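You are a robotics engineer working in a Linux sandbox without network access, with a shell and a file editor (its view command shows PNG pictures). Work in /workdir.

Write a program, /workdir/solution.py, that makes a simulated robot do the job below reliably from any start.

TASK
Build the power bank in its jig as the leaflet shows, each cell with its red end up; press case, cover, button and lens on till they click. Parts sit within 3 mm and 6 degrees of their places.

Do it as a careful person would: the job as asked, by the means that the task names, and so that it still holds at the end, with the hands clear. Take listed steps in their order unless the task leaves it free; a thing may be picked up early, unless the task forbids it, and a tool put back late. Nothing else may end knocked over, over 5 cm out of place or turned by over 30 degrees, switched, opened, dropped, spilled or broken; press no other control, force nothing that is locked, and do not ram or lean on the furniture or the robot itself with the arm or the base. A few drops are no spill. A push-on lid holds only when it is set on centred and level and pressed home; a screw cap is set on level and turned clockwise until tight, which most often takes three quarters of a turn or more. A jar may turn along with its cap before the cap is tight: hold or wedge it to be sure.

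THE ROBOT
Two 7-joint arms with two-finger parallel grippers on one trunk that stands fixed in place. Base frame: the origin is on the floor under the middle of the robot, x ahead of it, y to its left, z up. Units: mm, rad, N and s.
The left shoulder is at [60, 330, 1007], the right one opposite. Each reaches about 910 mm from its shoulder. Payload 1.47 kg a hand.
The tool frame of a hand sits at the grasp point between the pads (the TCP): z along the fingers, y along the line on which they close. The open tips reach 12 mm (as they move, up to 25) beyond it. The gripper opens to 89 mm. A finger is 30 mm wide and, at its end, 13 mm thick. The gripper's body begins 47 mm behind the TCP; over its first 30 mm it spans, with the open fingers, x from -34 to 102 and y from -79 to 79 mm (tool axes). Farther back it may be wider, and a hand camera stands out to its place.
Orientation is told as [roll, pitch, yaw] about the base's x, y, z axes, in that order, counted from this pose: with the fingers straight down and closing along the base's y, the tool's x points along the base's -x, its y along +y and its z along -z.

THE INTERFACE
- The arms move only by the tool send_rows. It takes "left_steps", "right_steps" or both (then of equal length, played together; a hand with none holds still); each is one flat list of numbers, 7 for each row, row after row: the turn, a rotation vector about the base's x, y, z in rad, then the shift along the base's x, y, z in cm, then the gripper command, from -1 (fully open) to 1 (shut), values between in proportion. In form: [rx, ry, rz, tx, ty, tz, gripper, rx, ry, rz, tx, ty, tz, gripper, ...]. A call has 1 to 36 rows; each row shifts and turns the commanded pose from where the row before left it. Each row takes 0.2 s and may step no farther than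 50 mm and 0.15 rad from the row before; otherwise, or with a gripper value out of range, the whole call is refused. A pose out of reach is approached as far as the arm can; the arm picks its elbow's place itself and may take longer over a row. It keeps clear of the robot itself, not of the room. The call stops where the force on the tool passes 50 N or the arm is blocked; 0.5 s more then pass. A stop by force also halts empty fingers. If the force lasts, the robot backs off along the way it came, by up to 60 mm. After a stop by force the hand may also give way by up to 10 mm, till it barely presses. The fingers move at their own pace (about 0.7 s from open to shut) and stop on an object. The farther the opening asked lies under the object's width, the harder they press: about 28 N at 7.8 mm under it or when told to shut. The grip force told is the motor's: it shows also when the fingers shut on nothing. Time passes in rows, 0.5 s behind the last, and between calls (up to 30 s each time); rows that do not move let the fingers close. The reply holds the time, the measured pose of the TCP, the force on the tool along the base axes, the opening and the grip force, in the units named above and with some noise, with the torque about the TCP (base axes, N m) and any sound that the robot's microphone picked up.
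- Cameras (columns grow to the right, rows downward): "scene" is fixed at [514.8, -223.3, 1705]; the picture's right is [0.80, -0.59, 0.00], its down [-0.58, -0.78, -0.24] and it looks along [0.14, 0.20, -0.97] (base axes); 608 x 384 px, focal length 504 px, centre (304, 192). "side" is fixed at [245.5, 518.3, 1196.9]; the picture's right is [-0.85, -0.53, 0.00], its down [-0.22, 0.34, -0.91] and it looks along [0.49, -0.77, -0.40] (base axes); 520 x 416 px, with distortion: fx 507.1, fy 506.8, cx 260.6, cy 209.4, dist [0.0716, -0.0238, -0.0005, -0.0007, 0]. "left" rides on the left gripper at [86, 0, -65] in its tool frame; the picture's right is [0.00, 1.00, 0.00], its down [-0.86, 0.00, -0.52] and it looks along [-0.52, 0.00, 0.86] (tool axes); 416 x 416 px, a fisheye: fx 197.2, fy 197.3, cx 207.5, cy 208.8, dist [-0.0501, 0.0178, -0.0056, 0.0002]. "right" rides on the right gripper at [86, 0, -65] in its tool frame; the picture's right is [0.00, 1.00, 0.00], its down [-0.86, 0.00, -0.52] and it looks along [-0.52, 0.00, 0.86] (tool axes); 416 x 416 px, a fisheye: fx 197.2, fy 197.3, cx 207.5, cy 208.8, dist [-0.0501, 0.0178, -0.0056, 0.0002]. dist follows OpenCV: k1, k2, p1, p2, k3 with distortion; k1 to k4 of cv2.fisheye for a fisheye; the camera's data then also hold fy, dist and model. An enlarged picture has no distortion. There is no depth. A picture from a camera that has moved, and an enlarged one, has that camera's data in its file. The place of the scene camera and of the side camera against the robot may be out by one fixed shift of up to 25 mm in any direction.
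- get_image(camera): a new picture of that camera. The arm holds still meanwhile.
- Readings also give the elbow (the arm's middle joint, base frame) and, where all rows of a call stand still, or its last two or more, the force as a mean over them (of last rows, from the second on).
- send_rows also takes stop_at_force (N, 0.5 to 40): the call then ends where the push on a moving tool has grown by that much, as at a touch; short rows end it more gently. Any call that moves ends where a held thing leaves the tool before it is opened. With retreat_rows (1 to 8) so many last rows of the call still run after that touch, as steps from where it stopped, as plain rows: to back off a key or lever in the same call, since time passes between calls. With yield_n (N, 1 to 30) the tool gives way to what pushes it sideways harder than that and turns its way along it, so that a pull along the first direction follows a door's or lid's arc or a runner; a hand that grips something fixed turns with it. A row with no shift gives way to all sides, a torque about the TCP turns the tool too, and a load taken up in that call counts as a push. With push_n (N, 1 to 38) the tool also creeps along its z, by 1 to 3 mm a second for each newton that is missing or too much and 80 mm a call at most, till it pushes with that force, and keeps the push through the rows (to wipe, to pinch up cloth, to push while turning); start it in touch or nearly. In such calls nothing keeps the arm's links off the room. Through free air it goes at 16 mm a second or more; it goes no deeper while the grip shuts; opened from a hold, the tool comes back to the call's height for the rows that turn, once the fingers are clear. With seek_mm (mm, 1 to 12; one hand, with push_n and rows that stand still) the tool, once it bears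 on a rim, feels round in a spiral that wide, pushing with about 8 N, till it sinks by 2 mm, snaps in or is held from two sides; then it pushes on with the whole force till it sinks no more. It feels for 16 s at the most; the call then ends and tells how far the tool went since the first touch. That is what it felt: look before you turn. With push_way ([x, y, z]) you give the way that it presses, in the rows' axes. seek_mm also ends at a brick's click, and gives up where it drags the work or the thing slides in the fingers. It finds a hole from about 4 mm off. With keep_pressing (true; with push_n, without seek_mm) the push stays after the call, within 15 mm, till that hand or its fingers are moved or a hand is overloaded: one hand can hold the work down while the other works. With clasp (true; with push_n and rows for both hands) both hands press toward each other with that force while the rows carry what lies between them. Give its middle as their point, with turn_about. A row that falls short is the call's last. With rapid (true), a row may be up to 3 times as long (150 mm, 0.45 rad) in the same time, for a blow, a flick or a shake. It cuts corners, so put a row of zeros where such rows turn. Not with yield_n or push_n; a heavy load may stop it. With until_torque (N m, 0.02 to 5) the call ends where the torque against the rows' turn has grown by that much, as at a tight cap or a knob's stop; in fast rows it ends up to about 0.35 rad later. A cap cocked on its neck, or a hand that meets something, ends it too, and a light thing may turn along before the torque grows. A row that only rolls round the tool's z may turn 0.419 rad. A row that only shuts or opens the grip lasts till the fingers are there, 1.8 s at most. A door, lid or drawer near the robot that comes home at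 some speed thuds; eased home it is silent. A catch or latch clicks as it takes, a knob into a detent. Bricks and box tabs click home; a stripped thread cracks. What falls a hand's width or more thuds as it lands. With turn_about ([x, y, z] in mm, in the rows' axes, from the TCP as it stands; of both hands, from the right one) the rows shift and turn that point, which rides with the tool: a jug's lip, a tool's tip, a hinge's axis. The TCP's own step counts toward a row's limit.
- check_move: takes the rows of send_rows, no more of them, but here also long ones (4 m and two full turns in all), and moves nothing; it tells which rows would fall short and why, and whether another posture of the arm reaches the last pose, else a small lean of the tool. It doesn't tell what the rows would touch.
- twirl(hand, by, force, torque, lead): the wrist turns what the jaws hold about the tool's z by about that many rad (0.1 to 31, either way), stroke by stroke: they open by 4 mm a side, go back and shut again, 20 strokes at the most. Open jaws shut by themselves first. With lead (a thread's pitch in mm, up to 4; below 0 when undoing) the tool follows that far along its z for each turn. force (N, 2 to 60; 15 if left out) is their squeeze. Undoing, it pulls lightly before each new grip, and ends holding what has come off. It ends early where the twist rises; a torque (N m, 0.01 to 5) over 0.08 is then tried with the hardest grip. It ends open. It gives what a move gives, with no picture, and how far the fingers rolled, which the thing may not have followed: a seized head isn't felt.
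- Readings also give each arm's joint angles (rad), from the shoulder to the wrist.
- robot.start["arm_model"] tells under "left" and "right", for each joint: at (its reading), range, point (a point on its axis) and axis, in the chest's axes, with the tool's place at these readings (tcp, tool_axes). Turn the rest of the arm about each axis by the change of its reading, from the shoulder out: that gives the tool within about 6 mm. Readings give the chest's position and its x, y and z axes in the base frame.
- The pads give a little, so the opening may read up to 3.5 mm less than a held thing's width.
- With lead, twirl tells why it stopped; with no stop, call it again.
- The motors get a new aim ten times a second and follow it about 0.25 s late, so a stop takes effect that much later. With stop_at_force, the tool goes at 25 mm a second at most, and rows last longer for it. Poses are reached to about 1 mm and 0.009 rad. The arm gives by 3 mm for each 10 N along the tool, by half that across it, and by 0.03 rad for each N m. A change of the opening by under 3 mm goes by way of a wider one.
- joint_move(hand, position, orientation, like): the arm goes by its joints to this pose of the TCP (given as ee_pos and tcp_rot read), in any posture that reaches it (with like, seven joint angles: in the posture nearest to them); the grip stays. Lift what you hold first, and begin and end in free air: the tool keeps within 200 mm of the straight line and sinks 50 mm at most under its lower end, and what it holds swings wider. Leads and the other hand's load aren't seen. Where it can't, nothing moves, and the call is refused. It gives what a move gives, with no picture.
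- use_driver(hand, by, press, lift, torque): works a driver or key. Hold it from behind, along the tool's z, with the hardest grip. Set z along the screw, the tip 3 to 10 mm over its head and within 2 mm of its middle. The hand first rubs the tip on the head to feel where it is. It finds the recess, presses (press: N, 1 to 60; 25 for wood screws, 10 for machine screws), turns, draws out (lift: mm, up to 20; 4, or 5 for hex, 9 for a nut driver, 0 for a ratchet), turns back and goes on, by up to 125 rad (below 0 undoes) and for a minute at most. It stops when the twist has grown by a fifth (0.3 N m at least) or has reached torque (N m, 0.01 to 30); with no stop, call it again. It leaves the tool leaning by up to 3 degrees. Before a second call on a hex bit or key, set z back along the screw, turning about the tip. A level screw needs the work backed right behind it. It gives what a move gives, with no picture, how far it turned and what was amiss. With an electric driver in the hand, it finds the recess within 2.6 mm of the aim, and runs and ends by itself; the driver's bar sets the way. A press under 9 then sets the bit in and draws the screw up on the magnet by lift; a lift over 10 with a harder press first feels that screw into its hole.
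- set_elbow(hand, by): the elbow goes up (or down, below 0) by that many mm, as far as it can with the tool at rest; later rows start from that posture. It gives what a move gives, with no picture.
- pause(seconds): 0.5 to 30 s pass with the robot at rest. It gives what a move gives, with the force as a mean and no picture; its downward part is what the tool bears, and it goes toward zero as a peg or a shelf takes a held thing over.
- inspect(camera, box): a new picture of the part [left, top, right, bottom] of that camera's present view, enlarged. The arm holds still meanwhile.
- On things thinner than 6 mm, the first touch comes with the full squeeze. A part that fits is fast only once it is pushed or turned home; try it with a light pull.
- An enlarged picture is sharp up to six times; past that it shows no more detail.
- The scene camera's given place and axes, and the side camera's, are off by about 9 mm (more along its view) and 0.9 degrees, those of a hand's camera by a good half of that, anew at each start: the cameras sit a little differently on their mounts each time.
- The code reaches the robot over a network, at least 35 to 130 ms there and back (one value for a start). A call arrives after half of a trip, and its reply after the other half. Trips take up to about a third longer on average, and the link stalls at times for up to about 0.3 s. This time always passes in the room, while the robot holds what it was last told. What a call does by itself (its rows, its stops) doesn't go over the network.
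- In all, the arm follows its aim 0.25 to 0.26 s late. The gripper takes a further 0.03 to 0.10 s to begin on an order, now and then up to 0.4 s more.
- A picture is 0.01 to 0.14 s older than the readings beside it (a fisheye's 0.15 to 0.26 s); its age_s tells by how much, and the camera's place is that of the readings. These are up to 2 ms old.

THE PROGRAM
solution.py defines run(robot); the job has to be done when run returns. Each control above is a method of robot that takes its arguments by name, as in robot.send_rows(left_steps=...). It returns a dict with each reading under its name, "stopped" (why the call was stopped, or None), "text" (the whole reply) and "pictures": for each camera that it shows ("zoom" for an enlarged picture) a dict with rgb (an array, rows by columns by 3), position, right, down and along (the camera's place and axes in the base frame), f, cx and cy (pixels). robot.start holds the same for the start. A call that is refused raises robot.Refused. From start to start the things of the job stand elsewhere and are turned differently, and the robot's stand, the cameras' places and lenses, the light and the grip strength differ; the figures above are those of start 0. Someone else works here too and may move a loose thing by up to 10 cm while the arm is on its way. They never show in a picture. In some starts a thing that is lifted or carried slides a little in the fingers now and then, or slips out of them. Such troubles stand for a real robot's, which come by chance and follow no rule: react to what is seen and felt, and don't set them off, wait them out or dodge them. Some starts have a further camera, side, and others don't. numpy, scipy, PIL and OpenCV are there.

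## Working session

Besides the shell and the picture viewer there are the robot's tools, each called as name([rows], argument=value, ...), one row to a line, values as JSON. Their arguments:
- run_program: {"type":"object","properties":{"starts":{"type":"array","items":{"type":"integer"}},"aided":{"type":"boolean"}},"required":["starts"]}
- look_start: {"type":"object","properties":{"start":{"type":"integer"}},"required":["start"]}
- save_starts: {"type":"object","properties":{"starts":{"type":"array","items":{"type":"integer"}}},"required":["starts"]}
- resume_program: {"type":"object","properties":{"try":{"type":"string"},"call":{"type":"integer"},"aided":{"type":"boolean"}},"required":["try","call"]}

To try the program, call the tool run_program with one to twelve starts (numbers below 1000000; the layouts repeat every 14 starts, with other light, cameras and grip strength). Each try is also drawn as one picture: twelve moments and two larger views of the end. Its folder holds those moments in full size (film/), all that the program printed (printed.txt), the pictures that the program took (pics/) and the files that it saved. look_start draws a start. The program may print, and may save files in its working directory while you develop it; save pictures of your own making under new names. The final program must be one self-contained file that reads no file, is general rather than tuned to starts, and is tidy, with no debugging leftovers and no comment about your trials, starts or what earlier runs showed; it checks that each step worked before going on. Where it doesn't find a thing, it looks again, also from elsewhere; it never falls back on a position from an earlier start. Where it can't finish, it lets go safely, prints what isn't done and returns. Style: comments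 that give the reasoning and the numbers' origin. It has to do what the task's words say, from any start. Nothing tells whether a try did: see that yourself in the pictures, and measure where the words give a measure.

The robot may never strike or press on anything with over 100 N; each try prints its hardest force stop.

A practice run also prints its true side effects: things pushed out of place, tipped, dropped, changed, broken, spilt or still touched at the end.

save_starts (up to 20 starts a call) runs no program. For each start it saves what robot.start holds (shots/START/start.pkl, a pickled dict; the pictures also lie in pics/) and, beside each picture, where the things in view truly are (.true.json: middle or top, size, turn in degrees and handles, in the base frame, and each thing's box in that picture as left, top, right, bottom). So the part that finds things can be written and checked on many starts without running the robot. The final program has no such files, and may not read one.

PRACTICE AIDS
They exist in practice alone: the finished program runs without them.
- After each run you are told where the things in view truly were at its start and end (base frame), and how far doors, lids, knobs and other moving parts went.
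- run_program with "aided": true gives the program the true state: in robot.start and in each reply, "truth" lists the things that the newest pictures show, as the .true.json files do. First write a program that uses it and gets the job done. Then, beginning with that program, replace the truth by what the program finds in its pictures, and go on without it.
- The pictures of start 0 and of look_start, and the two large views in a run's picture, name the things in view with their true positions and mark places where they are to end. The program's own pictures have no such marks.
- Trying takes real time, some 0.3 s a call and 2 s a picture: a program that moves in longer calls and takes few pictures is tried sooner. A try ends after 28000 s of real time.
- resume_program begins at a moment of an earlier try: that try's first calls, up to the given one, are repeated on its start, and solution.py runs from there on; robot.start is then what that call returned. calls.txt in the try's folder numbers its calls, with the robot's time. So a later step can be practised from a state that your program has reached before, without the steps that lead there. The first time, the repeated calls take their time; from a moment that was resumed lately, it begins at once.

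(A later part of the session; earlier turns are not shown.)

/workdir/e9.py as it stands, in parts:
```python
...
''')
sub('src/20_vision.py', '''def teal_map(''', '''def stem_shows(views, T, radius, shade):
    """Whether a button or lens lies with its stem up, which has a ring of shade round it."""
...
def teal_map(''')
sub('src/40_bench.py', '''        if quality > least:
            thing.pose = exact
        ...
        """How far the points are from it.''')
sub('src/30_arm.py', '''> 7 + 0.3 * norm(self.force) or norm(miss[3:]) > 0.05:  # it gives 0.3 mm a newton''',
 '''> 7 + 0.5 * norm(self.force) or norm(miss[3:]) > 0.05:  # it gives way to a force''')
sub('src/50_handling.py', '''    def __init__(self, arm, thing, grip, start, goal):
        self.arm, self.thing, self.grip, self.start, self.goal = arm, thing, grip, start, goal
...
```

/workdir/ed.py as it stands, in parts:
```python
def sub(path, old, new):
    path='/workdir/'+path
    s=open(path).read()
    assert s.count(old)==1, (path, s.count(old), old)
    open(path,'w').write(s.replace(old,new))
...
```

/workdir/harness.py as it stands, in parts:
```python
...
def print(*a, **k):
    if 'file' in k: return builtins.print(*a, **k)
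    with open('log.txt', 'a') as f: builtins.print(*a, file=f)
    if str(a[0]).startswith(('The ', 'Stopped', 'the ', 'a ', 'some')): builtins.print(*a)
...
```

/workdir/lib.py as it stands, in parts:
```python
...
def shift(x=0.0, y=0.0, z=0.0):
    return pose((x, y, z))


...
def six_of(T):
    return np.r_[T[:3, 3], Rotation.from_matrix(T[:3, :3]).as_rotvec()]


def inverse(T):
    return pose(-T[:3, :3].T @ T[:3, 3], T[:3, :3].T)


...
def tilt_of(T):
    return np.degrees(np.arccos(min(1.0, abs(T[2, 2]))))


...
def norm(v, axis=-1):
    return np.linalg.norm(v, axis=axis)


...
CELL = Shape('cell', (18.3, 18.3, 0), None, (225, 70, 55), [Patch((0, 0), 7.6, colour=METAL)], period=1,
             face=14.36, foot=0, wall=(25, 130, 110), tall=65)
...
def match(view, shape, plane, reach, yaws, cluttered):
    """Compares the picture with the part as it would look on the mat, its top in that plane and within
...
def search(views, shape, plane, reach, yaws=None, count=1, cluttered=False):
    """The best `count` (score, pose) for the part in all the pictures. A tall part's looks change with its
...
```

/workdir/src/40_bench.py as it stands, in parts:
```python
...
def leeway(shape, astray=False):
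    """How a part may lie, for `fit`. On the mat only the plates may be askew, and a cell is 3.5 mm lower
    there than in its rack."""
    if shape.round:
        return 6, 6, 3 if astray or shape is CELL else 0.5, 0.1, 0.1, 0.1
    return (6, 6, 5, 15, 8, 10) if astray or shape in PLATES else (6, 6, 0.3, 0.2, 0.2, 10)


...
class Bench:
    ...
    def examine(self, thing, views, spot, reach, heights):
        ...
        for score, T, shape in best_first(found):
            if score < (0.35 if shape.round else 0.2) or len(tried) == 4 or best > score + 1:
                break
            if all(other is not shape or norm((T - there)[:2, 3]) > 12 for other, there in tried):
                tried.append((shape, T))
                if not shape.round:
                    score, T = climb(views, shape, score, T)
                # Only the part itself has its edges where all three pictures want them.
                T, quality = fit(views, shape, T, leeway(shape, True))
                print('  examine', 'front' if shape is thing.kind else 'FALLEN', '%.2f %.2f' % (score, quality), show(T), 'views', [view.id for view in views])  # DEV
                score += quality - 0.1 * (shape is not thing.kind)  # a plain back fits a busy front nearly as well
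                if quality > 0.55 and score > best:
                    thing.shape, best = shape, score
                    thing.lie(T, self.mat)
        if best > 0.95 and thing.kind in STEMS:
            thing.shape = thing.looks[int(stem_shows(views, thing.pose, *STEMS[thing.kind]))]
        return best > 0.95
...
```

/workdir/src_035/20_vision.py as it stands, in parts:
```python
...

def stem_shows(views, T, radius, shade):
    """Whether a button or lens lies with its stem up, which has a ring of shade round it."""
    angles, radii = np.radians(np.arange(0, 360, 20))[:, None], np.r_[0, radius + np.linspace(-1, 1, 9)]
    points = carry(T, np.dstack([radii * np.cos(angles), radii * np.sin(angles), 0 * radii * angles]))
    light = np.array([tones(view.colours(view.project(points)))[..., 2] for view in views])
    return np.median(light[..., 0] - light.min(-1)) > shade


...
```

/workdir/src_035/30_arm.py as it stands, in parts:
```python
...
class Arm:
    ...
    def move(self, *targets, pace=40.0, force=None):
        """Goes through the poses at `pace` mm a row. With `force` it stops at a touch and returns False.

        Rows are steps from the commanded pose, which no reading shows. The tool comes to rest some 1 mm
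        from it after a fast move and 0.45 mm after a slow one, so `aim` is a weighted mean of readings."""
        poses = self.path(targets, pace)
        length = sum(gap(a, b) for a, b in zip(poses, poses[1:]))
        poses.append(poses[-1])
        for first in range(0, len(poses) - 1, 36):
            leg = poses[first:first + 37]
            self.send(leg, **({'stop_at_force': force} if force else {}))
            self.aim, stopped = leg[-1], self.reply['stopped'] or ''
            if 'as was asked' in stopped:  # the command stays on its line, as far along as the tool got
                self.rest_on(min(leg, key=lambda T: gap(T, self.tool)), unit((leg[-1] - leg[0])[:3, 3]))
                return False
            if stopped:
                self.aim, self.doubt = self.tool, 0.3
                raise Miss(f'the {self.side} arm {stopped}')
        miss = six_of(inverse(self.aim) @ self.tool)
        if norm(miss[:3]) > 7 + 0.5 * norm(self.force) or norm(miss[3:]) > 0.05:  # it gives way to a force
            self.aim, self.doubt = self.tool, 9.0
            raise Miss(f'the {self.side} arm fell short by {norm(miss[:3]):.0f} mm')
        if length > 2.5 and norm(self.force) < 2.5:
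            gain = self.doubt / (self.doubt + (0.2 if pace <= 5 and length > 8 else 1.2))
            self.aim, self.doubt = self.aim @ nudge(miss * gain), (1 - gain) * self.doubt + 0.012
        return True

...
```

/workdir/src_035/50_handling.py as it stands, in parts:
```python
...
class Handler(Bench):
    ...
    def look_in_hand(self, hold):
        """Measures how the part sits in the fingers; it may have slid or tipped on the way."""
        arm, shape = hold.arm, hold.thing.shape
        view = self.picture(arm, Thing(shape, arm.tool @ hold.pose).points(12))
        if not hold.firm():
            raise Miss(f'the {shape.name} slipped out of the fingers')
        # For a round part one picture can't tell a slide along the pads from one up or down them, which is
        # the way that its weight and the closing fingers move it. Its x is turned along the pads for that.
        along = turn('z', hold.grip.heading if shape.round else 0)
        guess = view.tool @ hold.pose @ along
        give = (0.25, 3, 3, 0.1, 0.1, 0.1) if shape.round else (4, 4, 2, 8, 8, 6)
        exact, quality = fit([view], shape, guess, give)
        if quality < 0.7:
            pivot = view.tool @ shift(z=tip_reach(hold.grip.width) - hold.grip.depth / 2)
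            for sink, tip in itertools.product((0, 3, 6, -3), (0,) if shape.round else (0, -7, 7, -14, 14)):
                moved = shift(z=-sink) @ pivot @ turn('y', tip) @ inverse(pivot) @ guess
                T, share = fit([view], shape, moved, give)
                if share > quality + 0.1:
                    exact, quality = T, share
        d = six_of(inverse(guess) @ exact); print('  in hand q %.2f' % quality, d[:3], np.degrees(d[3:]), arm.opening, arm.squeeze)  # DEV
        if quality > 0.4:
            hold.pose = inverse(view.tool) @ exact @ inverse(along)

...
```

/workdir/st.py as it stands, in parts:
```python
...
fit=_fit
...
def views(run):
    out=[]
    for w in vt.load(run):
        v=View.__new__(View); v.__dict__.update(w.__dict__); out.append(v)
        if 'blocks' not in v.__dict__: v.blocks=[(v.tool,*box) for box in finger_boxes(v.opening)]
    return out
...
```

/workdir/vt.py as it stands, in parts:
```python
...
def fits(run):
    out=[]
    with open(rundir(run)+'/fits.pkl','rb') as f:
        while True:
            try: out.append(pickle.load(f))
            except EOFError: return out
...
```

View /tmp/a.png

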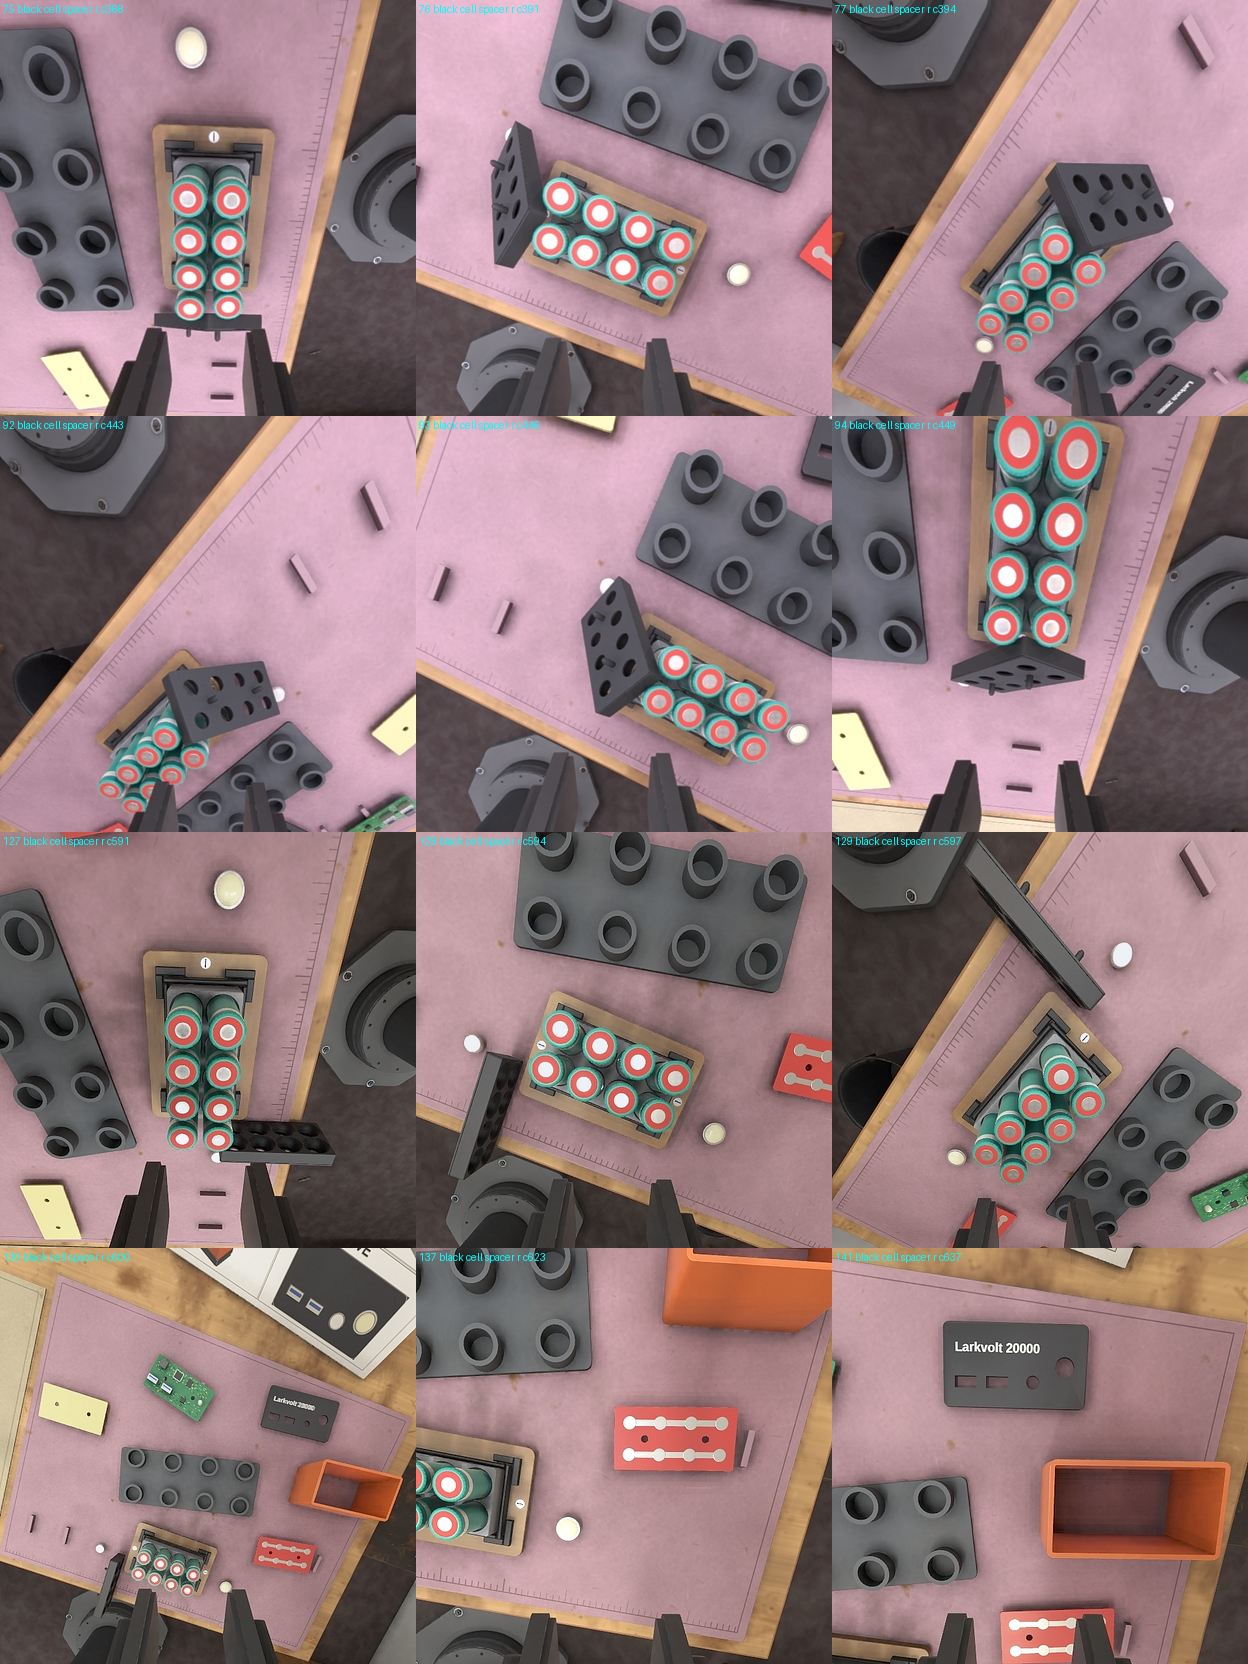

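```bash
cd /workdir; tail -5 runs/035_start53/moves.txt | cut -c1-260; cat st.py; sed -n 1,60p vt.py; grep -c . lib.py; awk 'length>130{print FILENAME": "FNR": "length}' lib.py
```

```text
368 659.7 right to [ 400.   -420.1   967.81] err [-1.5   4.6   0.39] rot 0.13 w 30.4 F [ 0.   0.1 -0.1] str 345 q [-0.265, -0.408, 0.016, 2.436, 0.009, 1.114, -1.742] {'pace': 40.0} 
369 664.1 left to [752.84  36.91 928.73] err [ 0.26  1.49 -2.23] rot 0.38 w 52.2 F [ 0.4 -0.5  0.2] str 631 q [0.539, 0.937, -0.311, 0.862, 0.29, 1.117, 1.623] {'pace': 40.0} 
372 668.0 left to [650.6   16.11 935.92] err [-0.1   0.19 -2.02] rot 0.27 w 51.9 F [ 0.6 -0.9 -0.4] str 618 q [0.653, 0.789, -0.302, 1.019, 0.222, 1.363, 1.628] {'pace': 40.0} 
376 671.6 left to [650.59  16.13 935.76] err [-0.09  0.17 -1.76] rot 0.25 w 57.0 F [-0.2 -0.4 -0.8] str 618 q [0.651, 0.789, -0.302, 1.018, 0.222, 1.363, 1.628] {'pace': 15} 
377 675.2 left to [400.   419.9  967.81] err [-6.8   1.2  -4.51] rot 0.26 w 57.0 F [ 0.8 -1.1 -0.3] str 345 q [0.464, -0.527, -0.641, 2.443, -0.337, 1.159, 1.531] {'pace': 40.0} 
# offline access to the saved states
import sys, io, base64
sys.argv=sys.argv
src=open('/workdir/solution.py').read() if False else ''.join(open(f).read() for f in sorted(__import__('glob').glob('/workdir/src/*.py')))+open('/workdir/harness.py').read()
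exec(src)
fit=_fit
print=builtins.print
import vt
def state(run,n):
    class R: start={}; Refused=Exception
    return restore(R(), base64.b64encode(open(vt.rundir(run)+'/state_%02d.pkl'%n,'rb').read()))
def views(run):
    out=[]
    for w in vt.load(run):
        v=View.__new__(View); v.__dict__.update(w.__dict__); out.append(v)
        if 'blocks' not in v.__dict__: v.blocks=[(v.tool,*box) for box in finger_boxes(v.opening)]
    return out
def old_state(run,n):
    b=state(run,n); b.__class__=Builder; b.__dict__.setdefault('vacant',[])
    for t in b.things+b.built:
        t.__dict__.setdefault('kind',t.shape); t.__dict__.setdefault('astray',False); t.__dict__.setdefault('bad_grips',[]); t.__dict__.setdefault('first',t.place)
    return b
from lib import *
import pickle, time, json, sys
from PIL import Image, ImageDraw
np.set_printoptions(precision=2,suppress=True,linewidth=170)
def overlay(view,shape,T,span=1.0,k=2,gamma=0.7):
    im=Image.fromarray((255*(np.clip(view.rgb*view.gains,0,255)/255)**gamma).astype(np.uint8)); im=im.resize((im.width*k,im.height*k),Image.BICUBIC); d=ImageDraw.Draw(im)
    e=find_edges(view,shape,T,span)
    if e:
        P,px,ac,w=e; m=view.project(carry(T,P)); miss=((m-px)*ac).sum(1)
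        for a,b,ww,mm in zip((m+.5)*k-.5,(px+.5)*k-.5,w,miss):
            c=(0,255,0) if ww>0.25 and abs(mm)<0.25 else (255,255,0) if ww>0.25 and abs(mm)<0.5 else (255,0,255) if ww>0.25 else (0,200,255)
            d.ellipse([a[0]-1,a[1]-1,a[0]+1,a[1]+1],fill=c)
            if ww>0.25: d.line([*a,*b],fill=c)
    return im
def sheet(ims,cols,out='/tmp/a.png',size=None):
    if size: ims=[i.resize((size,int(size*i.height/i.width)),Image.LANCZOS) for i in ims]
    w=max(i.width for i in ims); h=max(i.height for i in ims); W=Image.new('RGB',(w*cols,h*((len(ims)+cols-1)//cols)))
    for j,i in enumerate(ims): W.paste(i,((j%cols)*w,(j//cols)*h))
    W.save(out)
def show(T):
    e=Rotation.from_matrix(T[:3,:3]).as_euler('xyz',degrees=True); return '%.2f %.2f %.2f | r%.1f p%.1f y%.2f'%(*T[:3,3],*e)
def rundir(run):
    import glob
    a=str(run).split('.'); return sorted(glob.glob(f'runs/{int(a[0]):03d}_'+(f'start{a[1]}' if len(a)>1 else '*'))+(glob.glob(f'runs/{int(a[0]):03d}_start{a[1]}_*') if len(a)>1 else []))[0]
def fits(run):
    out=[]
    with open(rundir(run)+'/fits.pkl','rb') as f:
        while True:
            try: out.append(pickle.load(f))
            except EOFError: return out
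def load(run):
    import glob
    d=rundir(run); out=[]
    for name in sorted(glob.glob(d+'/views*.pkl')):
      with open(name,'rb') as f:
        while True:
            try: l=pickle.load(f)
            except EOFError: break
            v=View.__new__(View); v.__dict__.update(l); v.rgb=l['rgb'].astype(np.float32); out.append(v)
    return out
def img(v,gamma=0.8,text=True):
    im=Image.fromarray((255*(v.rgb/255)**gamma).astype(np.uint8))
    if text: ImageDraw.Draw(im).text((3,3),f'{v.id} {v.tag} {v.side[0]} c{v.call}',fill=(0,255,255))
    return im
1428
lib.py: 227: 133
lib.py: 446: 134
lib.py: 1129: 132
lib.py: 1438: 131
```

```bash
cd /workdir; grep -h 'fell short' runs/0[23]*/log.txt | sort | uniq -c; grep -H -E 'in hand q 0\.[0-6]' runs/03*/log.txt | cut -c1-150 | head -40
```

```text
      1 Stopped: the right arm fell short by 12 mm. Not done: button, lens.
      1 The hand could not be taken clear: the left arm fell short by 8 mm.
      1 the right arm fell short by 16 mm; trying again
      1 the right arm fell short by 7 mm; trying again
runs/030_start23/log.txt:  in hand q 0.59 [ 0.4  -1.38  0.37] [-0.6   0.34  0.11] 45.6 16.2
runs/030_start23/log.txt:  in hand q 0.59 [ 0.01 -0.02  0.03] [-0.02 -0.04  0.02] 45.6 16.8
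runs/030_start23/log.txt:  in hand q 0.58 [-0.01  0.    0.01] [ 0.03 -0.05 -0.04] 45.6 16.5
runs/030_start23/log.txt:  in hand q 0.58 [-0.01 -0.01 -0.02] [-0.02 -0.04  0.  ] 45.6 15.9
runs/030_start23/log.txt:  in hand q 0.60 [-0.  0.  0.] [ 0.   -0.03 -0.02] 45.6 16.6
runs/030_start23/log.txt:  in hand q 0.58 [-0.06 -0.01  0.04] [-0.04 -0.36 -0.01] 45.6 16.3
runs/030_start23/log.txt:  in hand q 0.59 [-0.02  0.03 -0.02] [ 0.07 -0.05 -0.06] 45.6 16.2
runs/030_start24/log.txt:  in hand q 0.67 [ 0.02 -0.7   0.37] [0.   0.01 0.  ] 12.6 16.9
runs/030_start26/log.txt:  in hand q 0.61 [ 0.47 -1.2   0.54] [-0.12  0.09  0.32] 45.7 16.4
runs/030_start26/log.txt:  in hand q 0.60 [ 0.01 -0.   -0.03] [-0.04 -0.04 -0.01] 45.7 16.7
runs/030_start26/log.txt:  in hand q 0.61 [-0.02  0.    0.02] [ 0.    0.   -0.01] 45.7 16.4
runs/030_start26/log.txt:  in hand q 0.62 [ 0.02 -0.   -0.01] [ 0.   -0.01 -0.01] 45.7 16.4
runs/030_start26/log.txt:  in hand q 0.62 [-0.02 -0.    0.01] [-0.02 -0.04 -0.01] 45.7 16.6
runs/030_start26/log.txt:  in hand q 0.60 [-0.05 -0.01  0.03] [-0.02 -0.37 -0.03] 45.7 16.7
runs/030_start26/log.txt:  in hand q 0.62 [ 0.01  0.02 -0.  ] [-0.    0.01 -0.01] 45.7 16.3
runs/035_start53/log.txt:  in hand q 0.54 [-0.01  0.67  0.61] [ 0.   -0.01  0.  ] 18.3 16.4
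runs/035_start53/log.txt:  in hand q 0.52 [-0.01  0.06  0.45] [ 0.01 -0.    0.  ] 18.3 16.2
runs/035_start53/log.txt:  in hand q 0.48 [-0.01  0.02 -0.12] [ 0.   -0.01  0.  ] 18.3 15.9
runs/035_start53/log.txt:  in hand q 0.46 [-0.01  0.    0.05] [ 0.   -0.01  0.  ] 18.3 16.0
```

```bash
cd /workdir; python3 - <<'E'
import glob,re,numpy as np
rows=[]
for f in glob.glob('runs/03*/moves.txt')+glob.glob('runs/029*/moves.txt'):
    for l in open(f):
        m=re.search(r'to \[(.*?)\] err \[(.*?)\] rot (\S+).*F \[(.*?)\] str (\d+).*?(\{.*?\})(.*)',l)
        if m and not m[7].strip():
            e=np.linalg.norm(np.array(m[2].split(),float))
            rows.append((e,f.split('/')[1],l.split()[0],l.split()[2],m[1],m[2],m[3],m[5],m[6]))
rows.sort(reverse=True)
print(len(rows))
for r in rows[:40]: print(r)
e=np.array([r[0] for r in rows]); print([(t,(e>t).sum()) for t in (3,4,5,6,7,8)])
E
```

```text
12317
(np.float64(23.920957338701974), '035_start52', '6', 'right', ' 695.87 -182.13 1086.18', '-22.97  -6.67   0.32', '0.15', '663', '{}')
(np.float64(22.61986074227691), '035_start53', '6', 'right', ' 701.64 -105.19 1085.48', '-21.44  -7.21   0.02', '0.09', '664', '{}')
(np.float64(21.60745241808946), '035_start48', '6', 'right', ' 695.68  -98.16 1085.3 ', '-20.28  -7.44  -0.5 ', '0.13', '661', '{}')
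(np.float64(16.035304799098768), '034_start43', '598', 'right', ' 581.46 -130.73  850.25', ' 6.94  2.43 14.25', '1.90', '491', "{'pace': 1, 'force': 30}")
(np.float64(13.559745572834322), '035_start54', '6', 'right', ' 689.07 -104.57 1085.33', '-12.17  -5.93   0.77', '0.09', '653', '{}')
(np.float64(11.91159519124118), '034_start43', '600', 'right', ' 588.4  -128.3   877.01', ' -1.5   -0.4  -11.81', '0.63', '495', "{'pace': 15}")
(np.float64(8.247429902703022), '035_start53', '377', 'left', '400.   419.9  967.81', '-6.8   1.2  -4.51', '0.26', '345', "{'pace': 40.0}")
(np.float64(7.387516497443509), '030_start21', '734', 'right', ' 581.43 -109.54  959.77', '-7.03  1.84  1.33', '0.30', '529', "{'pace': 40.0}")
(np.float64(6.660247743139891), '035_start45', '804', 'right', ' 581.93 -150.46  870.52', '1.67 1.46 6.28', '0.40', '488', "{'pace': 30}")
(np.float64(6.152763606705527), '034_start40', '332', 'left', '644.88  81.3  873.69', '-4.08 -2.3  -3.99', '0.19', '571', "{'pace': 40.0}")
(np.float64(6.14870718118858), '030_start29', '300', 'left', '721.32  59.79 867.41', '3.88 1.61 4.49', '0.12', '625', "{'pace': 40.0}")
(np.float64(6.105743198006284), '035_start45', '619', 'right', ' 582.68 -149.34  869.81', '2.12 1.24 5.59', '0.34', '490', "{'pace': 30}")
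(np.float64(6.079810852320983), '030_start30', '88', 'left', '582.34  58.34 843.27', '-1.24  3.56 -4.77', '0.36', '478', "{'pace': 40.0}")
(np.float64(5.946629297341477), '034_start40', '820', 'left', '400.   420.   967.08', ' 4.6  -2.5   2.82', '0.33', '345', "{'pace': 40.0}")
(np.float64(5.866821967641425), '034_start43', '602', 'right', ' 586.9  -128.7   876.84', '-3.5  -0.8  -4.64', '0.48', '496', "{'pace': 15}")
(np.float64(5.838878316937252), '035_start45', '710', 'right', ' 581.79 -150.38  870.  ', '0.91 1.38 5.6 ', '0.36', '488', "{'pace': 30}")
(np.float64(5.7378044581529615), '030_start30', '78', 'left', '400.   420.   967.28', '-1.6   4.5  -3.18', '0.23', '345', "{'pace': 40.0}")
(np.float64(5.730828910375881), '035_start47', '56', 'left', '400.   420.1  967.48', ' 0.7  -3.7   4.32', '0.32', '345', "{'pace': 40.0}")
(np.float64(5.705374659038616), '035_start47', '408', 'left', '502.35  48.98 895.42', ' 2.25  4.42 -2.82', '0.18', '468', "{'pace': 40.0}")
(np.float64(5.681337870607591), '035_start45', '894', 'right', ' 580.62 -150.06  869.76', '0.68 1.06 5.54', '0.40', '487', "{'pace': 30}")
(np.float64(5.664838920922642), '034_start40', '795', 'left', '400.   420.   967.08', '4.3  1.1  3.52', '0.24', '345', "{'pace': 40.0}")
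(np.float64(5.636896309140341), '035_start45', '987', 'right', ' 581.61 -150.52  870.11', '0.99 1.32 5.39', '0.31', '488', "{'pace': 30}")
(np.float64(5.586895381157588), '035_start45', '1082', 'right', ' 581.15 -150.45  870.08', '1.25 1.55 5.22', '0.43', '488', "{'pace': 30}")
(np.float64(5.51110696684432), '030_start29', '680', 'right', '590.99 -97.11 941.21', '-0.19 -3.19  4.49', '0.17', '535', "{'pace': 40.0}")
(np.float64(5.482161982283997), '034_start43', '83', 'left', '400.1  420.   967.59', '-2.9   1.8  -4.29', '0.26', '345', "{'pace': 40.0}")
(np.float64(5.347560191339598), '030_start21', '721', 'right', ' 400.   -419.9   967.72', '-5.1   0.3   1.58', '0.27', '345', "{'pace': 40.0}")
(np.float64(5.287825640090642), '035_start53', '355', 'left', '743.79  30.37 927.31', '-1.89  0.53 -4.91', '0.36', '604', "{'pace': 40.0}")
(np.float64(5.272295515238121), '030_start30', '85', 'left', '557.89  36.79 863.63', '1.21 5.11 0.47', '0.23', '512', "{'pace': 40.0}")
(np.float64(5.240706059301552), '030_start21', '19', 'right', ' 673.85 -180.98  878.01', '-2.15 -0.92  4.69', '0.13', '483', "{'pace': 40.0}")
(np.float64(5.052534017698446), '035_start47', '80', 'left', '576.41  84.58 784.74', ' 0.49 -4.28 -2.64', '0.14', '458', "{'pace': 5, 'force': 6}")
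(np.float64(5.036526580888856), '030_start21', '232', 'right', ' 735.11 -123.76  843.47', '-3.51  2.76  2.33', '0.23', '635', "{'pace': 40.0}")
(np.float64(5.005956452067877), '035_start50', '108', 'left', '576.5  -27.9  878.46', '2.3  4.4  0.64', '0.60', '520', "{'pace': 15}")
(np.float64(5.002489380298573), '035_start48', '74', 'right', '603.25  61.28 761.8 ', ' 2.55 -0.18  4.3 ', '0.57', '593', "{'pace': 2.5, 'force': 8}")
(np.float64(4.995387872828295), '035_start47', '76', 'left', '558.59  36.27 863.83', ' 0.01 -4.47 -2.23', '0.17', '513', "{'pace': 40.0}")
(np.float64(4.983703442220454), '030_start24', '36', 'left', '726.8  -79.67 908.32', ' 1.1  -4.73 -1.12', '0.15', '617', "{'pace': 40.0}")
(np.float64(4.977650047964401), '035_start47', '456', 'right', '738.83 -16.1  928.41', ' 4.07  2.8  -0.61', '0.24', '626', "{'pace': 40.0}")
(np.float64(4.944178394839733), '030_start29', '501', 'left', '721.37  24.94 926.68', '-1.97  3.86 -2.38', '0.23', '586', "{'pace': 40.0}")
(np.float64(4.874310207608867), '030_start29', '56', 'left', '400.   420.1  967.17', '-0.4   4.5   1.83', '0.26', '345', "{'pace': 40.0}")
(np.float64(4.873222752963382), '030_start29', '254', 'right', ' 626.51 -127.71  797.41', '2.19 2.31 3.69', '0.35', '417', '{}')
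(np.float64(4.854080757465825), '035_start53', '368', 'right', ' 400.   -420.1   967.81', '-1.5   4.6   0.39', '0.13', '345', "{'pace': 40.0}")
[(3, np.int64(373)), (4, np.int64(98)), (5, np.int64(33)), (6, np.int64(13)), (7, np.int64(8)), (8, np.int64(7))]
```

```bash
cd /workdir; grep -B4 -A16 'in hand q 0.59 \[ 0.4 ' runs/030_start23/log.txt | cut -c1-170; grep -h -E 'set \(' runs/03[345]*/log.txt | grep -v 'True' | wc -l;  for d in runs/029* runs/03[0345]*; do awk -v d=$d '/^== /{n=$2" "$3} /set \(.*False/{c[n]++} END{for(k in c) printf "%s %s: %d\n", d, k, c[k]}' $d/log.txt; done
```

```text
  examine 0.42 0.49 600.56 -284.38 759.50|r1.3 p0.7 y91.4 views [30, 31, 32]
  examine 0.40 0.70 600.03 -262.91 759.25|r1.2 p0.4 y91.4 views [30, 31, 32]
  plan Seat right cost 0 w 46 depth 10 pitch 0 at [0. 0. 0.] tilt 1 600.03 -262.91 759.25|r1.2 p0.4 y91.4 -> 591.70 -118.26 772.83|r0.0 p0.0 y89.9
  closed 45.6 16.3 [0.1 0.2 1.7] off [ 1.52  0.1  -0.52]
  in hand q 0.59 [ 0.4  -1.38  0.37] [-0.6   0.34  0.11] 45.6 16.2
  set (0, 0) release -3.0 at [0.73 0.07 5.97] [-0.4 -0.1  0.6] False
  in hand q 0.59 [ 0.01 -0.02  0.03] [-0.02 -0.04  0.02] 45.6 16.8
  set (0, 0) release -3.0 at [0.84 0.47 6.1 ] [-0.1  0.3  1.3] False
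  in hand q 0.58 [-0.01  0.    0.01] [ 0.03 -0.05 -0.04] 45.6 16.5
  set (0.9, 0) release -3.0 at [0.24 0.25 6.1 ] [-0.4 -0.2  0.4] False
  in hand q 0.58 [-0.01 -0.01 -0.02] [-0.02 -0.04  0.  ] 45.6 15.9
  set (-0.9, 0) release -3.0 at [ 0.85 -0.17  6.18] [-0.1  0.4  0.3] False
  in hand q 0.60 [-0.  0.  0.] [ 0.   -0.03 -0.02] 45.6 16.6
  set (0, 0.9) release -3.0 at [ 0.74 -0.28  5.58] [ 0.1 -0.3  0. ] False
  in hand q 0.58 [-0.06 -0.01  0.04] [-0.04 -0.36 -0.01] 45.6 16.3
  set (0, -0.9) release -3.0 at [0.44 0.39 6.02] [-0.7  0.5  1.1] False
  in hand q 0.59 [-0.02  0.03 -0.02] [ 0.07 -0.05 -0.06] 45.6 16.2
  set (0, 0) release -3.0 at [0.33 0.56 5.91] [0.9 0.4 0.8] False
the grey cell spacer would not go into its place; trying again
  examine 0.72 0.99 599.01 -240.76 759.63|r0.9 p0.1 y91.2 views [41, 42, 43]
  plan Seat right cost 0 w 46 depth 10 pitch 0 at [0. 0. 0.] tilt 1 599.01 -240.76 759.63|r0.9 p0.1 y91.2 -> 591.70 -118.26 772.83|r0.0 p0.0 y89.9
80
runs/029_start19 2 cell: 1
runs/030_start22 14 orange: 1
runs/030_start22 12 insulating: 1
runs/030_start23 1 grey: 8
runs/030_start26 1 grey: 7
runs/030_start27 14 orange: 1
runs/030_start28 14 orange: 1
runs/030_start29 12 insulating: 10
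runs/030_start33 15 top: 1
runs/030_start33 14 orange: 1
runs/033_start39 14 orange: 5
runs/034_start40 13 power: 1
runs/034_start40 14 orange: 1
runs/034_start40 6 cell: 3
runs/035_start45 9 cell: 62
runs/035_start46 1 grey: 1
runs/035_start50 14 orange: 1
runs/035_start51 1 grey: 3
runs/035_start53 7 cell: 3
```

```bash
cd /workdir; cat > t40.py <<'E'
from st import *
import glob,re
for d in sorted(glob.glob('runs/03[45]*')):
    run=d[5:8].lstrip('0')+'.'+d.split('start')[1]
    V=None
    for l in open(d+'/log.txt'):
        if l.startswith('== '): kind=l.split()[2]
        m=re.match(r'  examine front (\S+) (\S+) (\S+) (\S+) (\S+)\|.*views \[(.*)\]',l)
        if m and kind=='cell':
            V=V or views(run)
            vs=[V[int(i)] for i in m[6].split(',')]
            T0=shift(*map(float,m.groups()[2:5]))
            T,q=fit(vs,CELL,T0,(3,3,3,15,15,.1))
            print(run,m[6],m[1],m[2],'-> q %.2f tilt %.1f'%(q,tilt_of(T)),T[:3,2],(T-T0)[:3,3])
E
time python3 t40.py
```

```text
34.40 46, 47, 48 0.86 0.96 -> q 0.95 tilt 3.1 [-0.01 -0.05  1.  ] [-0.    0.05  0.1 ]
34.40 49, 50, 51 0.92 0.96 -> q 0.95 tilt 1.1 [-0.02 -0.01  1.  ] [ 0. -0.  0.]
35.45 49, 50, 51 0.83 1.00 -> q 1.00 tilt 0.4 [0.01 0.   1.  ] [-0.  0. -0.]
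35.45 52, 53, 54 0.93 1.00 -> q 1.00 tilt 1.8 [-0.03  0.02  1.  ] [-0.  0. -0.]
35.45 72, 73, 74 0.85 1.00 -> q 1.00 tilt 1.7 [-0.02 -0.02  1.  ] [-0.01  0.01  0.01]
35.45 75, 76, 77 0.93 1.00 -> q 1.00 tilt 1.6 [-0.03  0.01  1.  ] [-0.01  0.   -0.01]
35.45 124, 125, 126 0.86 1.00 -> q 1.00 tilt 1.2 [ 0.02 -0.01  1.  ] [-0.01  0.   -0.01]
35.45 127, 128, 129 0.94 1.00 -> q 1.00 tilt 1.0 [-0.02  0.01  1.  ] [-0.01  0.    0.  ]
35.45 142, 143, 144 0.84 1.00 -> q 1.00 tilt 0.4 [ 0.   -0.01  1.  ] [ 0.   -0.    0.01]
35.45 145, 146, 147 0.94 1.00 -> q 1.00 tilt 1.2 [-0.02  0.01  1.  ] [-0.  0.  0.]
35.45 160, 161, 162 0.86 1.00 -> q 1.00 tilt 0.9 [ 0.01 -0.01  1.  ] [ 0.01 -0.    0.  ]
35.45 163, 164, 165 0.93 1.00 -> q 1.00 tilt 0.8 [-0.01 -0.01  1.  ] [-0.01 -0.01  0.01]
35.45 178, 179, 180 0.88 1.00 -> q 1.00 tilt 0.5 [ 0.   -0.01  1.  ] [0.   0.   0.02]
35.45 181, 182, 183 0.93 1.00 -> q 1.00 tilt 1.6 [-0.01  0.03  1.  ] [-0.    0.01  0.03]
35.45 196, 197, 198 0.87 1.00 -> q 1.00 tilt 0.9 [ 0.01 -0.01  1.  ] [ 0.   -0.    0.01]
35.45 199, 200, 201 0.93 1.00 -> q 1.00 tilt 1.4 [-0.02  0.01  1.  ] [-0.01  0.   -0.02]
35.45 214, 215, 216 0.83 1.00 -> q 1.00 tilt 0.3 [-0.    0.01  1.  ] [ 0.   -0.    0.01]
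35.45 217, 218, 219 0.91 1.00 -> q 1.00 tilt 1.3 [-0.    0.02  1.  ] [-0.    0.01  0.01]
35.46 60, 61, 62 0.79 0.96 -> q 0.96 tilt 1.1 [ 0.02 -0.01  1.  ] [ 0.01 -0.   -0.01]
35.46 63, 64, 65 0.93 1.00 -> q 1.00 tilt 0.5 [-0.01  0.    1.  ] [-0.01  0.   -0.  ]
35.47 46, 47, 48 0.85 0.95 -> q 0.93 tilt 2.7 [-0.04  0.01  1.  ] [-0.   -0.01 -0.04]
35.47 49, 50, 51 0.92 0.91 -> q 0.89 tilt 2.2 [ 0.03 -0.02  1.  ] [ 0.03 -0.04 -0.06]
35.49 101, 102, 103 0.85 1.00 -> q 1.00 tilt 0.5 [ 0.01 -0.    1.  ] [0.   0.   0.01]
35.49 104, 105, 106 0.93 1.00 -> q 1.00 tilt 0.3 [ 0. -0.  1.] [ 0.01 -0.01 -0.  ]
35.50 59, 60, 61 0.71 0.92 -> q 0.92 tilt 1.7 [ 0.02 -0.02  1.  ] [ 0.01 -0.01 -0.03]
35.50 62, 63, 64 0.87 1.00 -> q 1.00 tilt 0.2 [0. 0. 1.] [ 0. -0.  0.]
35.50 108, 109, 110 0.72 0.90 -> q 0.90 tilt 1.3 [ 0.01 -0.02  1.  ] [ 0.01 -0.01 -0.01]
35.50 111, 112, 113 0.87 0.99 -> q 0.99 tilt 0.4 [ 0. -0.  1.] [-0. -0. -0.]
35.50 140, 141, 142 0.71 0.95 -> q 0.94 tilt 1.4 [ 0.02 -0.02  1.  ] [ 0.01 -0.01  0.01]
35.50 143, 144, 145 0.85 0.98 -> q 0.98 tilt 0.9 [ 0.01 -0.01  1.  ] [ 0.01 -0.02 -0.01]
35.52 53, 54, 55 0.71 0.70 -> q 0.96 tilt 22.6 [-0.32 -0.2   0.92] [-0.13 -0.17 -0.15]
35.52 59, 60, 61 0.86 1.00 -> q 1.00 tilt 1.1 [ 0.02 -0.01  1.  ] [ 0.01 -0.01 -0.01]
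35.52 62, 63, 64 0.93 1.00 -> q 1.00 tilt 0.6 [-0.01 -0.    1.  ] [-0.01 -0.    0.  ]
35.53 50, 51, 52 0.84 1.00 -> q 1.00 tilt 2.4 [0.04 0.02 1.  ] [ 0.03 -0.03 -0.05]
35.53 53, 54, 55 0.93 0.84 -> q 0.85 tilt 1.4 [-0.02 -0.02  1.  ] [-0.    0.   -0.02]
35.53 57, 58, 59 0.64 0.79 -> q 0.99 tilt 17.2 [ 0.29 -0.06  0.96] [-0.01  0.02  0.21]
35.53 60, 61, 62 0.75 0.84 -> q 1.00 tilt 16.5 [ 0.27 -0.07  0.96] [0.02 0.04 0.46]
35.54 59, 60, 61 0.79 1.00 -> q 0.99 tilt 3.9 [ 0.01 -0.07  1.  ] [ 0.   -0.01  0.1 ]
35.54 62, 63, 64 0.93 1.00 -> q 1.00 tilt 0.3 [-0. -0.  1.] [-0.01  0.    0.01]
real	0m9.975s
user	0m5.996s
sys	0m4.105s
```

```bash
cd /workdir; cat > t41.py <<'E'
from st import *
for run in ['35.53','35.45','35.50']:
    V=views(run); n=0
    for f in vt.fits(run):
        if f['shape']=='CELL' and f['leeway'][0]==0.25 and abs(f['guess'][2,3]-V[f['views'][0]].tool[2,3])<40:
            vs=[V[i] for i in f['views']]
            T,q=fit(vs,CELL,f['guess'],(.25,3,3,.1,15,.1))
            d=six_of(inverse(f['guess'])@T)
            n+=1
            if n<22: print(run,f['views'],'q %.2f -> %.2f'%(f['q'],q),d[:3],np.degrees(d[3:]))
E
time python3 t41.py
```

```text
35.53 [35] q 1.00 -> 1.00 [ 0.   -0.43 -0.17] [ 0.   0.2 -0. ]
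35.53 [38] q 1.00 -> 1.00 [ 0.01 -0.75 -0.91] [ 0.    0.34 -0.  ]
35.53 [41] q 1.00 -> 1.00 [ 0.   -0.99 -0.07] [ 0.01  0.28 -0.  ]
35.53 [44] q 1.00 -> 1.00 [ 0.   -1.07 -0.24] [ 0.01  0.45 -0.  ]
35.53 [47] q 1.00 -> 1.00 [ 0.    1.21 -0.42] [-0.01  0.44  0.  ]
35.53 [64] q 0.54 -> 0.98 [-0.    0.25  0.67] [  0.04 -15.58   0.01]
35.53 [64] q 0.54 -> 0.98 [-0.    0.25  0.67] [  0.04 -15.58   0.01]
35.53 [64] q 0.54 -> 0.98 [-0.02  0.26  3.65] [  0.04 -15.59   0.01]
35.53 [64] q 0.18 -> 0.18 [ 0.01  0.03 -1.71] [ -0.   -11.14  -0.  ]
35.53 [64] q 0.52 -> 1.00 [ 0.02  0.24 -2.31] [  0.04 -15.69   0.01]
35.53 [65] q 0.52 -> 1.00 [ 0.   -0.38  0.1 ] [  0.04 -16.06   0.01]
35.53 [65] q 0.52 -> 1.00 [ 0.   -0.38  0.1 ] [  0.04 -16.06   0.01]
35.53 [65] q 0.50 -> 1.00 [-0.02 -0.38  3.08] [  0.04 -16.07   0.01]
35.53 [65] q 0.36 -> 0.18 [ 0.01  1.85 -1.73] [  0.   -13.12   0.  ]
35.53 [65] q 0.52 -> 1.00 [ 0.02 -0.37 -2.87] [  0.04 -16.06   0.01]
35.53 [66] q 0.48 -> 1.00 [ 0.   -0.38 -0.3 ] [  0.04 -16.4    0.01]
35.53 [66] q 0.48 -> 1.00 [ 0.   -0.38 -0.3 ] [  0.04 -16.4    0.01]
35.53 [66] q 0.48 -> 1.00 [-0.02 -0.38  2.67] [  0.04 -16.38   0.01]
35.53 [66] q 0.15 -> 0.15 [ 0.02 -0.08 -2.38] [  0.  -14.1   0. ]
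35.53 [66] q 0.46 -> 1.00 [ 0.02 -0.38 -3.28] [  0.04 -16.4    0.01]
35.53 [67] q 0.46 -> 1.00 [ 0.   -0.39 -0.04] [  0.04 -17.1    0.01]
35.45 [28] q 1.00 -> 1.00 [ 0.   -0.2   0.14] [ 0.   -0.08  0.  ]
35.45 [31] q 1.00 -> 1.00 [-0.   -0.09  0.17] [-0.   -0.05 -0.  ]
35.45 [34] q 1.00 -> 1.00 [ 0.   -0.24 -0.11] [ 0.    0.19 -0.  ]
35.45 [37] q 1.00 -> 1.00 [-0.   -0.16  0.13] [ 0.    0.26 -0.  ]
35.45 [56] q 1.00 -> 1.00 [-0.   -0.27  0.16] [ 0.    0.16 -0.  ]
35.45 [59] q 1.00 -> 1.00 [-0.   -0.04  0.37] [-0.    0.22  0.  ]
35.45 [79] q 1.00 -> 1.00 [0.   0.56 0.03] [-0.01 -0.28 -0.  ]
35.45 [131] q 0.98 -> 1.00 [-0.02  0.38  3.88] [-0.01 -6.62 -0.  ]
35.45 [132] q 0.94 -> 1.00 [-0.01  0.04  1.1 ] [-0.  -7.9 -0. ]
35.45 [133] q 0.94 -> 1.00 [-0.    0.04 -0.01] [-0.01 -7.76 -0.  ]
35.45 [134] q 0.96 -> 1.00 [-0.    0.03  0.05] [-0.   -7.86 -0.  ]
35.45 [135] q 0.96 -> 1.00 [ 0.    0.04 -0.02] [-0.   -7.72 -0.  ]
35.45 [136] q 0.96 -> 1.00 [ 0.    0.08 -0.05] [-0.   -7.73 -0.  ]
35.45 [137] q 0.96 -> 1.00 [-0.    0.01  0.1 ] [-0.   -7.67 -0.  ]
35.45 [138] q 0.96 -> 1.00 [ 0.    0.04 -0.02] [-0.   -7.68 -0.  ]
35.45 [139] q 0.94 -> 1.00 [-0.    0.02  0.12] [ 0.   -7.92  0.  ]
35.45 [140] q 0.94 -> 1.00 [-0.    0.02 -0.  ] [ 0.   -7.97  0.  ]
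35.45 [141] q 0.96 -> 1.00 [-0.    0.02  0.01] [ 0.   -7.81  0.  ]
35.45 [149] q 1.00 -> 1.00 [-0.01 -0.24  1.44] [-0.    0.38  0.  ]
35.45 [150] q 1.00 -> 1.00 [-0.    0.02  0.84] [-0.    0.09  0.  ]
35.45 [151] q 1.00 -> 1.00 [ 0.    0.02 -0.03] [-0.    0.04  0.  ]
35.50 [44] q 1.00 -> 1.00 [ 0.   -0.37  0.04] [ 0.   -0.07  0.  ]
35.50 [47] q 1.00 -> 1.00 [ 0.   -0.2  -0.19] [ 0.   -0.06  0.  ]
35.50 [50] q 1.00 -> 1.00 [ 0.   -0.71 -0.35] [ 0.    0.15 -0.  ]
35.50 [66] q 1.00 -> 1.00 [ 0.    0.14 -0.07] [-0.    0.24  0.  ]
35.50 [115] q 1.00 -> 1.00 [-0.    0.89  0.16] [-0.   -0.46 -0.  ]
35.50 [118] q 1.00 -> 1.00 [ 0.   -0.64  0.04] [ 0.   -0.11  0.  ]
35.50 [147] q 1.00 -> 1.00 [ 0.   -1.    0.04] [ 0.01 -0.08  0.  ]
35.50 [150] q 1.00 -> 1.00 [ 0.   -0.75 -0.2 ] [ 0.01 -0.44  0.  ]
real	0m8.637s
user	0m5.247s
sys	0m3.586s
```

```bash
cd /workdir; cat d16.py; cat ed.py; grep -l 'lens was not found' runs/03*/log.txt; grep -A8 'FLIP.*lens' runs/03[34]*/log.txt | cut -c1-200 | head -40
```

```text
def flip(self, th):
    kind = th.kind
    att = [turn('x', 90), turn('x', -90)] if kind is CASE else [turn(ax, a) for ax in 'xy' for a in (115, -115)]
    for k in range(3):
        views = self.locate(th)
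        goal = Rest(self.rests(th, att), self.mat)
        hold = self.plan(th, goal); last = bool(hold)
        if not hold:
            goal = Rest([T for T in self.rests(th) if self.plan(th, goal, T)], self.mat)
            hold = self.plan(th, goal)
        if not hold: print('FLIP no hold', len(goal.poses)); return
        print('  FLIP plan', last, hold.arm.side, 'w', hold.grip.width, 'depth', hold.grip.depth, 'pitch', hold.grip.pitch, 'at', hold.grip.at, 'tilt %.0f %.0f' % (tilt_of(hold.start @ hold.grip.pose), tilt_of(hold.goal @ hold.grip.pose)), show(hold.start), '->', show(hold.goal))
        self.pick(hold, views, False)
        self.lay_down(hold, hold.goal)
        if last: return
_install = Builder.install
def _inst(self, seat):
    plans = [(0, 11, 16), (13, 16, 17), (0, 13, 17)]
    if not hasattr(self, 'flips'): self.flips = plans[int(self.things[0].place[0] * 1000) % 3]; print('flips', self.flips)
    if len(self.built) in self.flips:
        TAG[0] = 'flip'
        try: flip(self, self.all(seat.shape)[0])
        except Miss as m: print('FLIP miss', m); self.recover()
    return _install(self, seat)
Builder.install = _inst
def sub(path, old, new):
    path='/workdir/'+path
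    s=open(path).read()
    assert s.count(old)==1, (path, s.count(old), old)
    open(path,'w').write(s.replace(old,new))
def between(path, a, b, new):
    path='/workdir/'+path
    s=open(path).read(); i=s.index(a); j=s.index(b,i+1) if b else len(s)
    open(path,'w').write(s[:i]+new+s[j:])
runs/034_start40/log.txt
```

```bash
cd /workdir; cat > e10.py <<'E'
from ed import *
sub('src/30_arm.py', "        if norm(miss[:3]) > 7 + 0.5 * norm(self.force) or norm(miss[3:]) > 0.05:  # it gives way to a force\n",
 "        if norm(miss[:3]) > 12 + 0.5 * norm(self.force) or norm(miss[3:]) > 0.05:  # more than lag and give explain\n")
sub('src/20_vision.py', "def stem_shows(", '''def fit_leaning(views, shape, guess, leeway, least):
    """Like `fit`, but a cell may also lean. That shows only faintly in its red end, and counts from `least` degrees on."""
    if shape is CELL:
        T, quality = fit(views, shape, guess, (*leeway[:3], 15, 15, 0.1))
        if tilt_of(inverse(guess) @ T) > least:
            return T, quality
    return fit(views, shape, guess, leeway)


def stem_shows(''')
sub('src/40_bench.py', "                T, quality = fit(views, shape, T, leeway(shape, True))", "                T, quality = fit_leaning(views, shape, T, leeway(shape, True), 7)")
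sub('src/50_handling.py', "        exact, quality = fit([view], shape, guess, give)\n", "        exact, quality = fit_leaning([view], shape, guess, give, 3)\n")
sub('src/50_handling.py', "                T, share = fit([view], shape, moved, give)\n", "                T, share = fit_leaning([view], shape, moved, give, 3)\n")
E
python3 e10.py; cat > t41.py <<'E'
from st import *
import glob
globals()['fit']=fit
out=[]
for d in sorted(glob.glob('runs/03[345]*')):
    run=d[5:8].lstrip('0')+'.'+d.split('start')[1]
    if run in ('35.45','35.53'): continue
    V=views(run); n=0
    for f in vt.fits(run):
        if f['shape']=='CELL' and f['leeway'][0]==0.25 and abs(f['guess'][2,3]-V[f['views'][0]].tool[2,3])<40:
            vs=[V[i] for i in f['views']]
            T,q=fit(vs,CELL,f['guess'],(.25,3,3,15,15,.1))
            d=six_of(inverse(f['guess'])@T); out.append(np.degrees(d[3:5]))
            if norm(out[-1])>1: print(run,f['views'],'q %.2f -> %.2f'%(f['q'],q),d[:3],np.degrees(d[3:]))
print(len(out),np.std(out,0),np.abs(out).max(0))
E
time python3 t41.py
```

```text
33.34 [50] q 1.00 -> 1.00 [-0.   -0.77  0.38] [ 0.81 -0.64 -0.  ]
33.35 [37] q 1.00 -> 1.00 [0.   1.06 0.04] [-0.78 -0.66 -0.  ]
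33.38 [51] q 1.00 -> 1.00 [-0.    1.08  0.26] [-1.09 -0.35 -0.  ]
34.40 [28] q 1.00 -> 1.00 [ 0.   -1.3   0.17] [1.22 0.03 0.  ]
34.40 [40] q 1.00 -> 1.00 [-0.   -0.92  0.18] [ 1.04 -0.19  0.  ]
34.40 [41] q 1.00 -> 1.00 [ 0.   -0.02  0.02] [ 1.04 -0.16  0.  ]
34.40 [42] q 1.00 -> 1.00 [ 0.    0.01 -0.05] [ 1.02 -0.2   0.  ]
34.40 [43] q 1.00 -> 1.00 [ 0.   -0.01  0.  ] [ 0.98 -0.21  0.  ]
34.43 [38] q 1.00 -> 1.00 [-0.   -0.53  0.1 ] [ 0.9  -0.45 -0.  ]
34.43 [59] q 1.00 -> 1.00 [-0.   -0.73  0.45] [ 1.19 -0.15  0.  ]
35.46 [44] q 1.00 -> 1.00 [-0.   -0.77  0.52] [1.03 0.54 0.  ]
35.47 [43] q 1.00 -> 1.00 [ 0.   -1.3  -0.23] [ 1.11 -0.04  0.  ]
35.47 [62] q 1.00 -> 1.00 [-0.   -1.29  0.04] [ 1.36 -0.08  0.  ]
35.51 [43] q 1.00 -> 1.00 [ 0.   -0.78 -0.01] [1.04 0.26 0.  ]
35.52 [72] q 1.00 -> 1.00 [0.   1.14 0.04] [-1.1  -0.49 -0.  ]
35.52 [81] q 1.00 -> 1.00 [-0.    0.66  0.47] [-0.99  0.5   0.  ]
35.54 [66] q 1.00 -> 1.00 [ 0.   -1.2  -0.04] [1.12 0.04 0.  ]
143 [0.53 0.25] [1.36 0.66]
real	0m15.890s
user	0m7.363s
sys	0m8.603s
```

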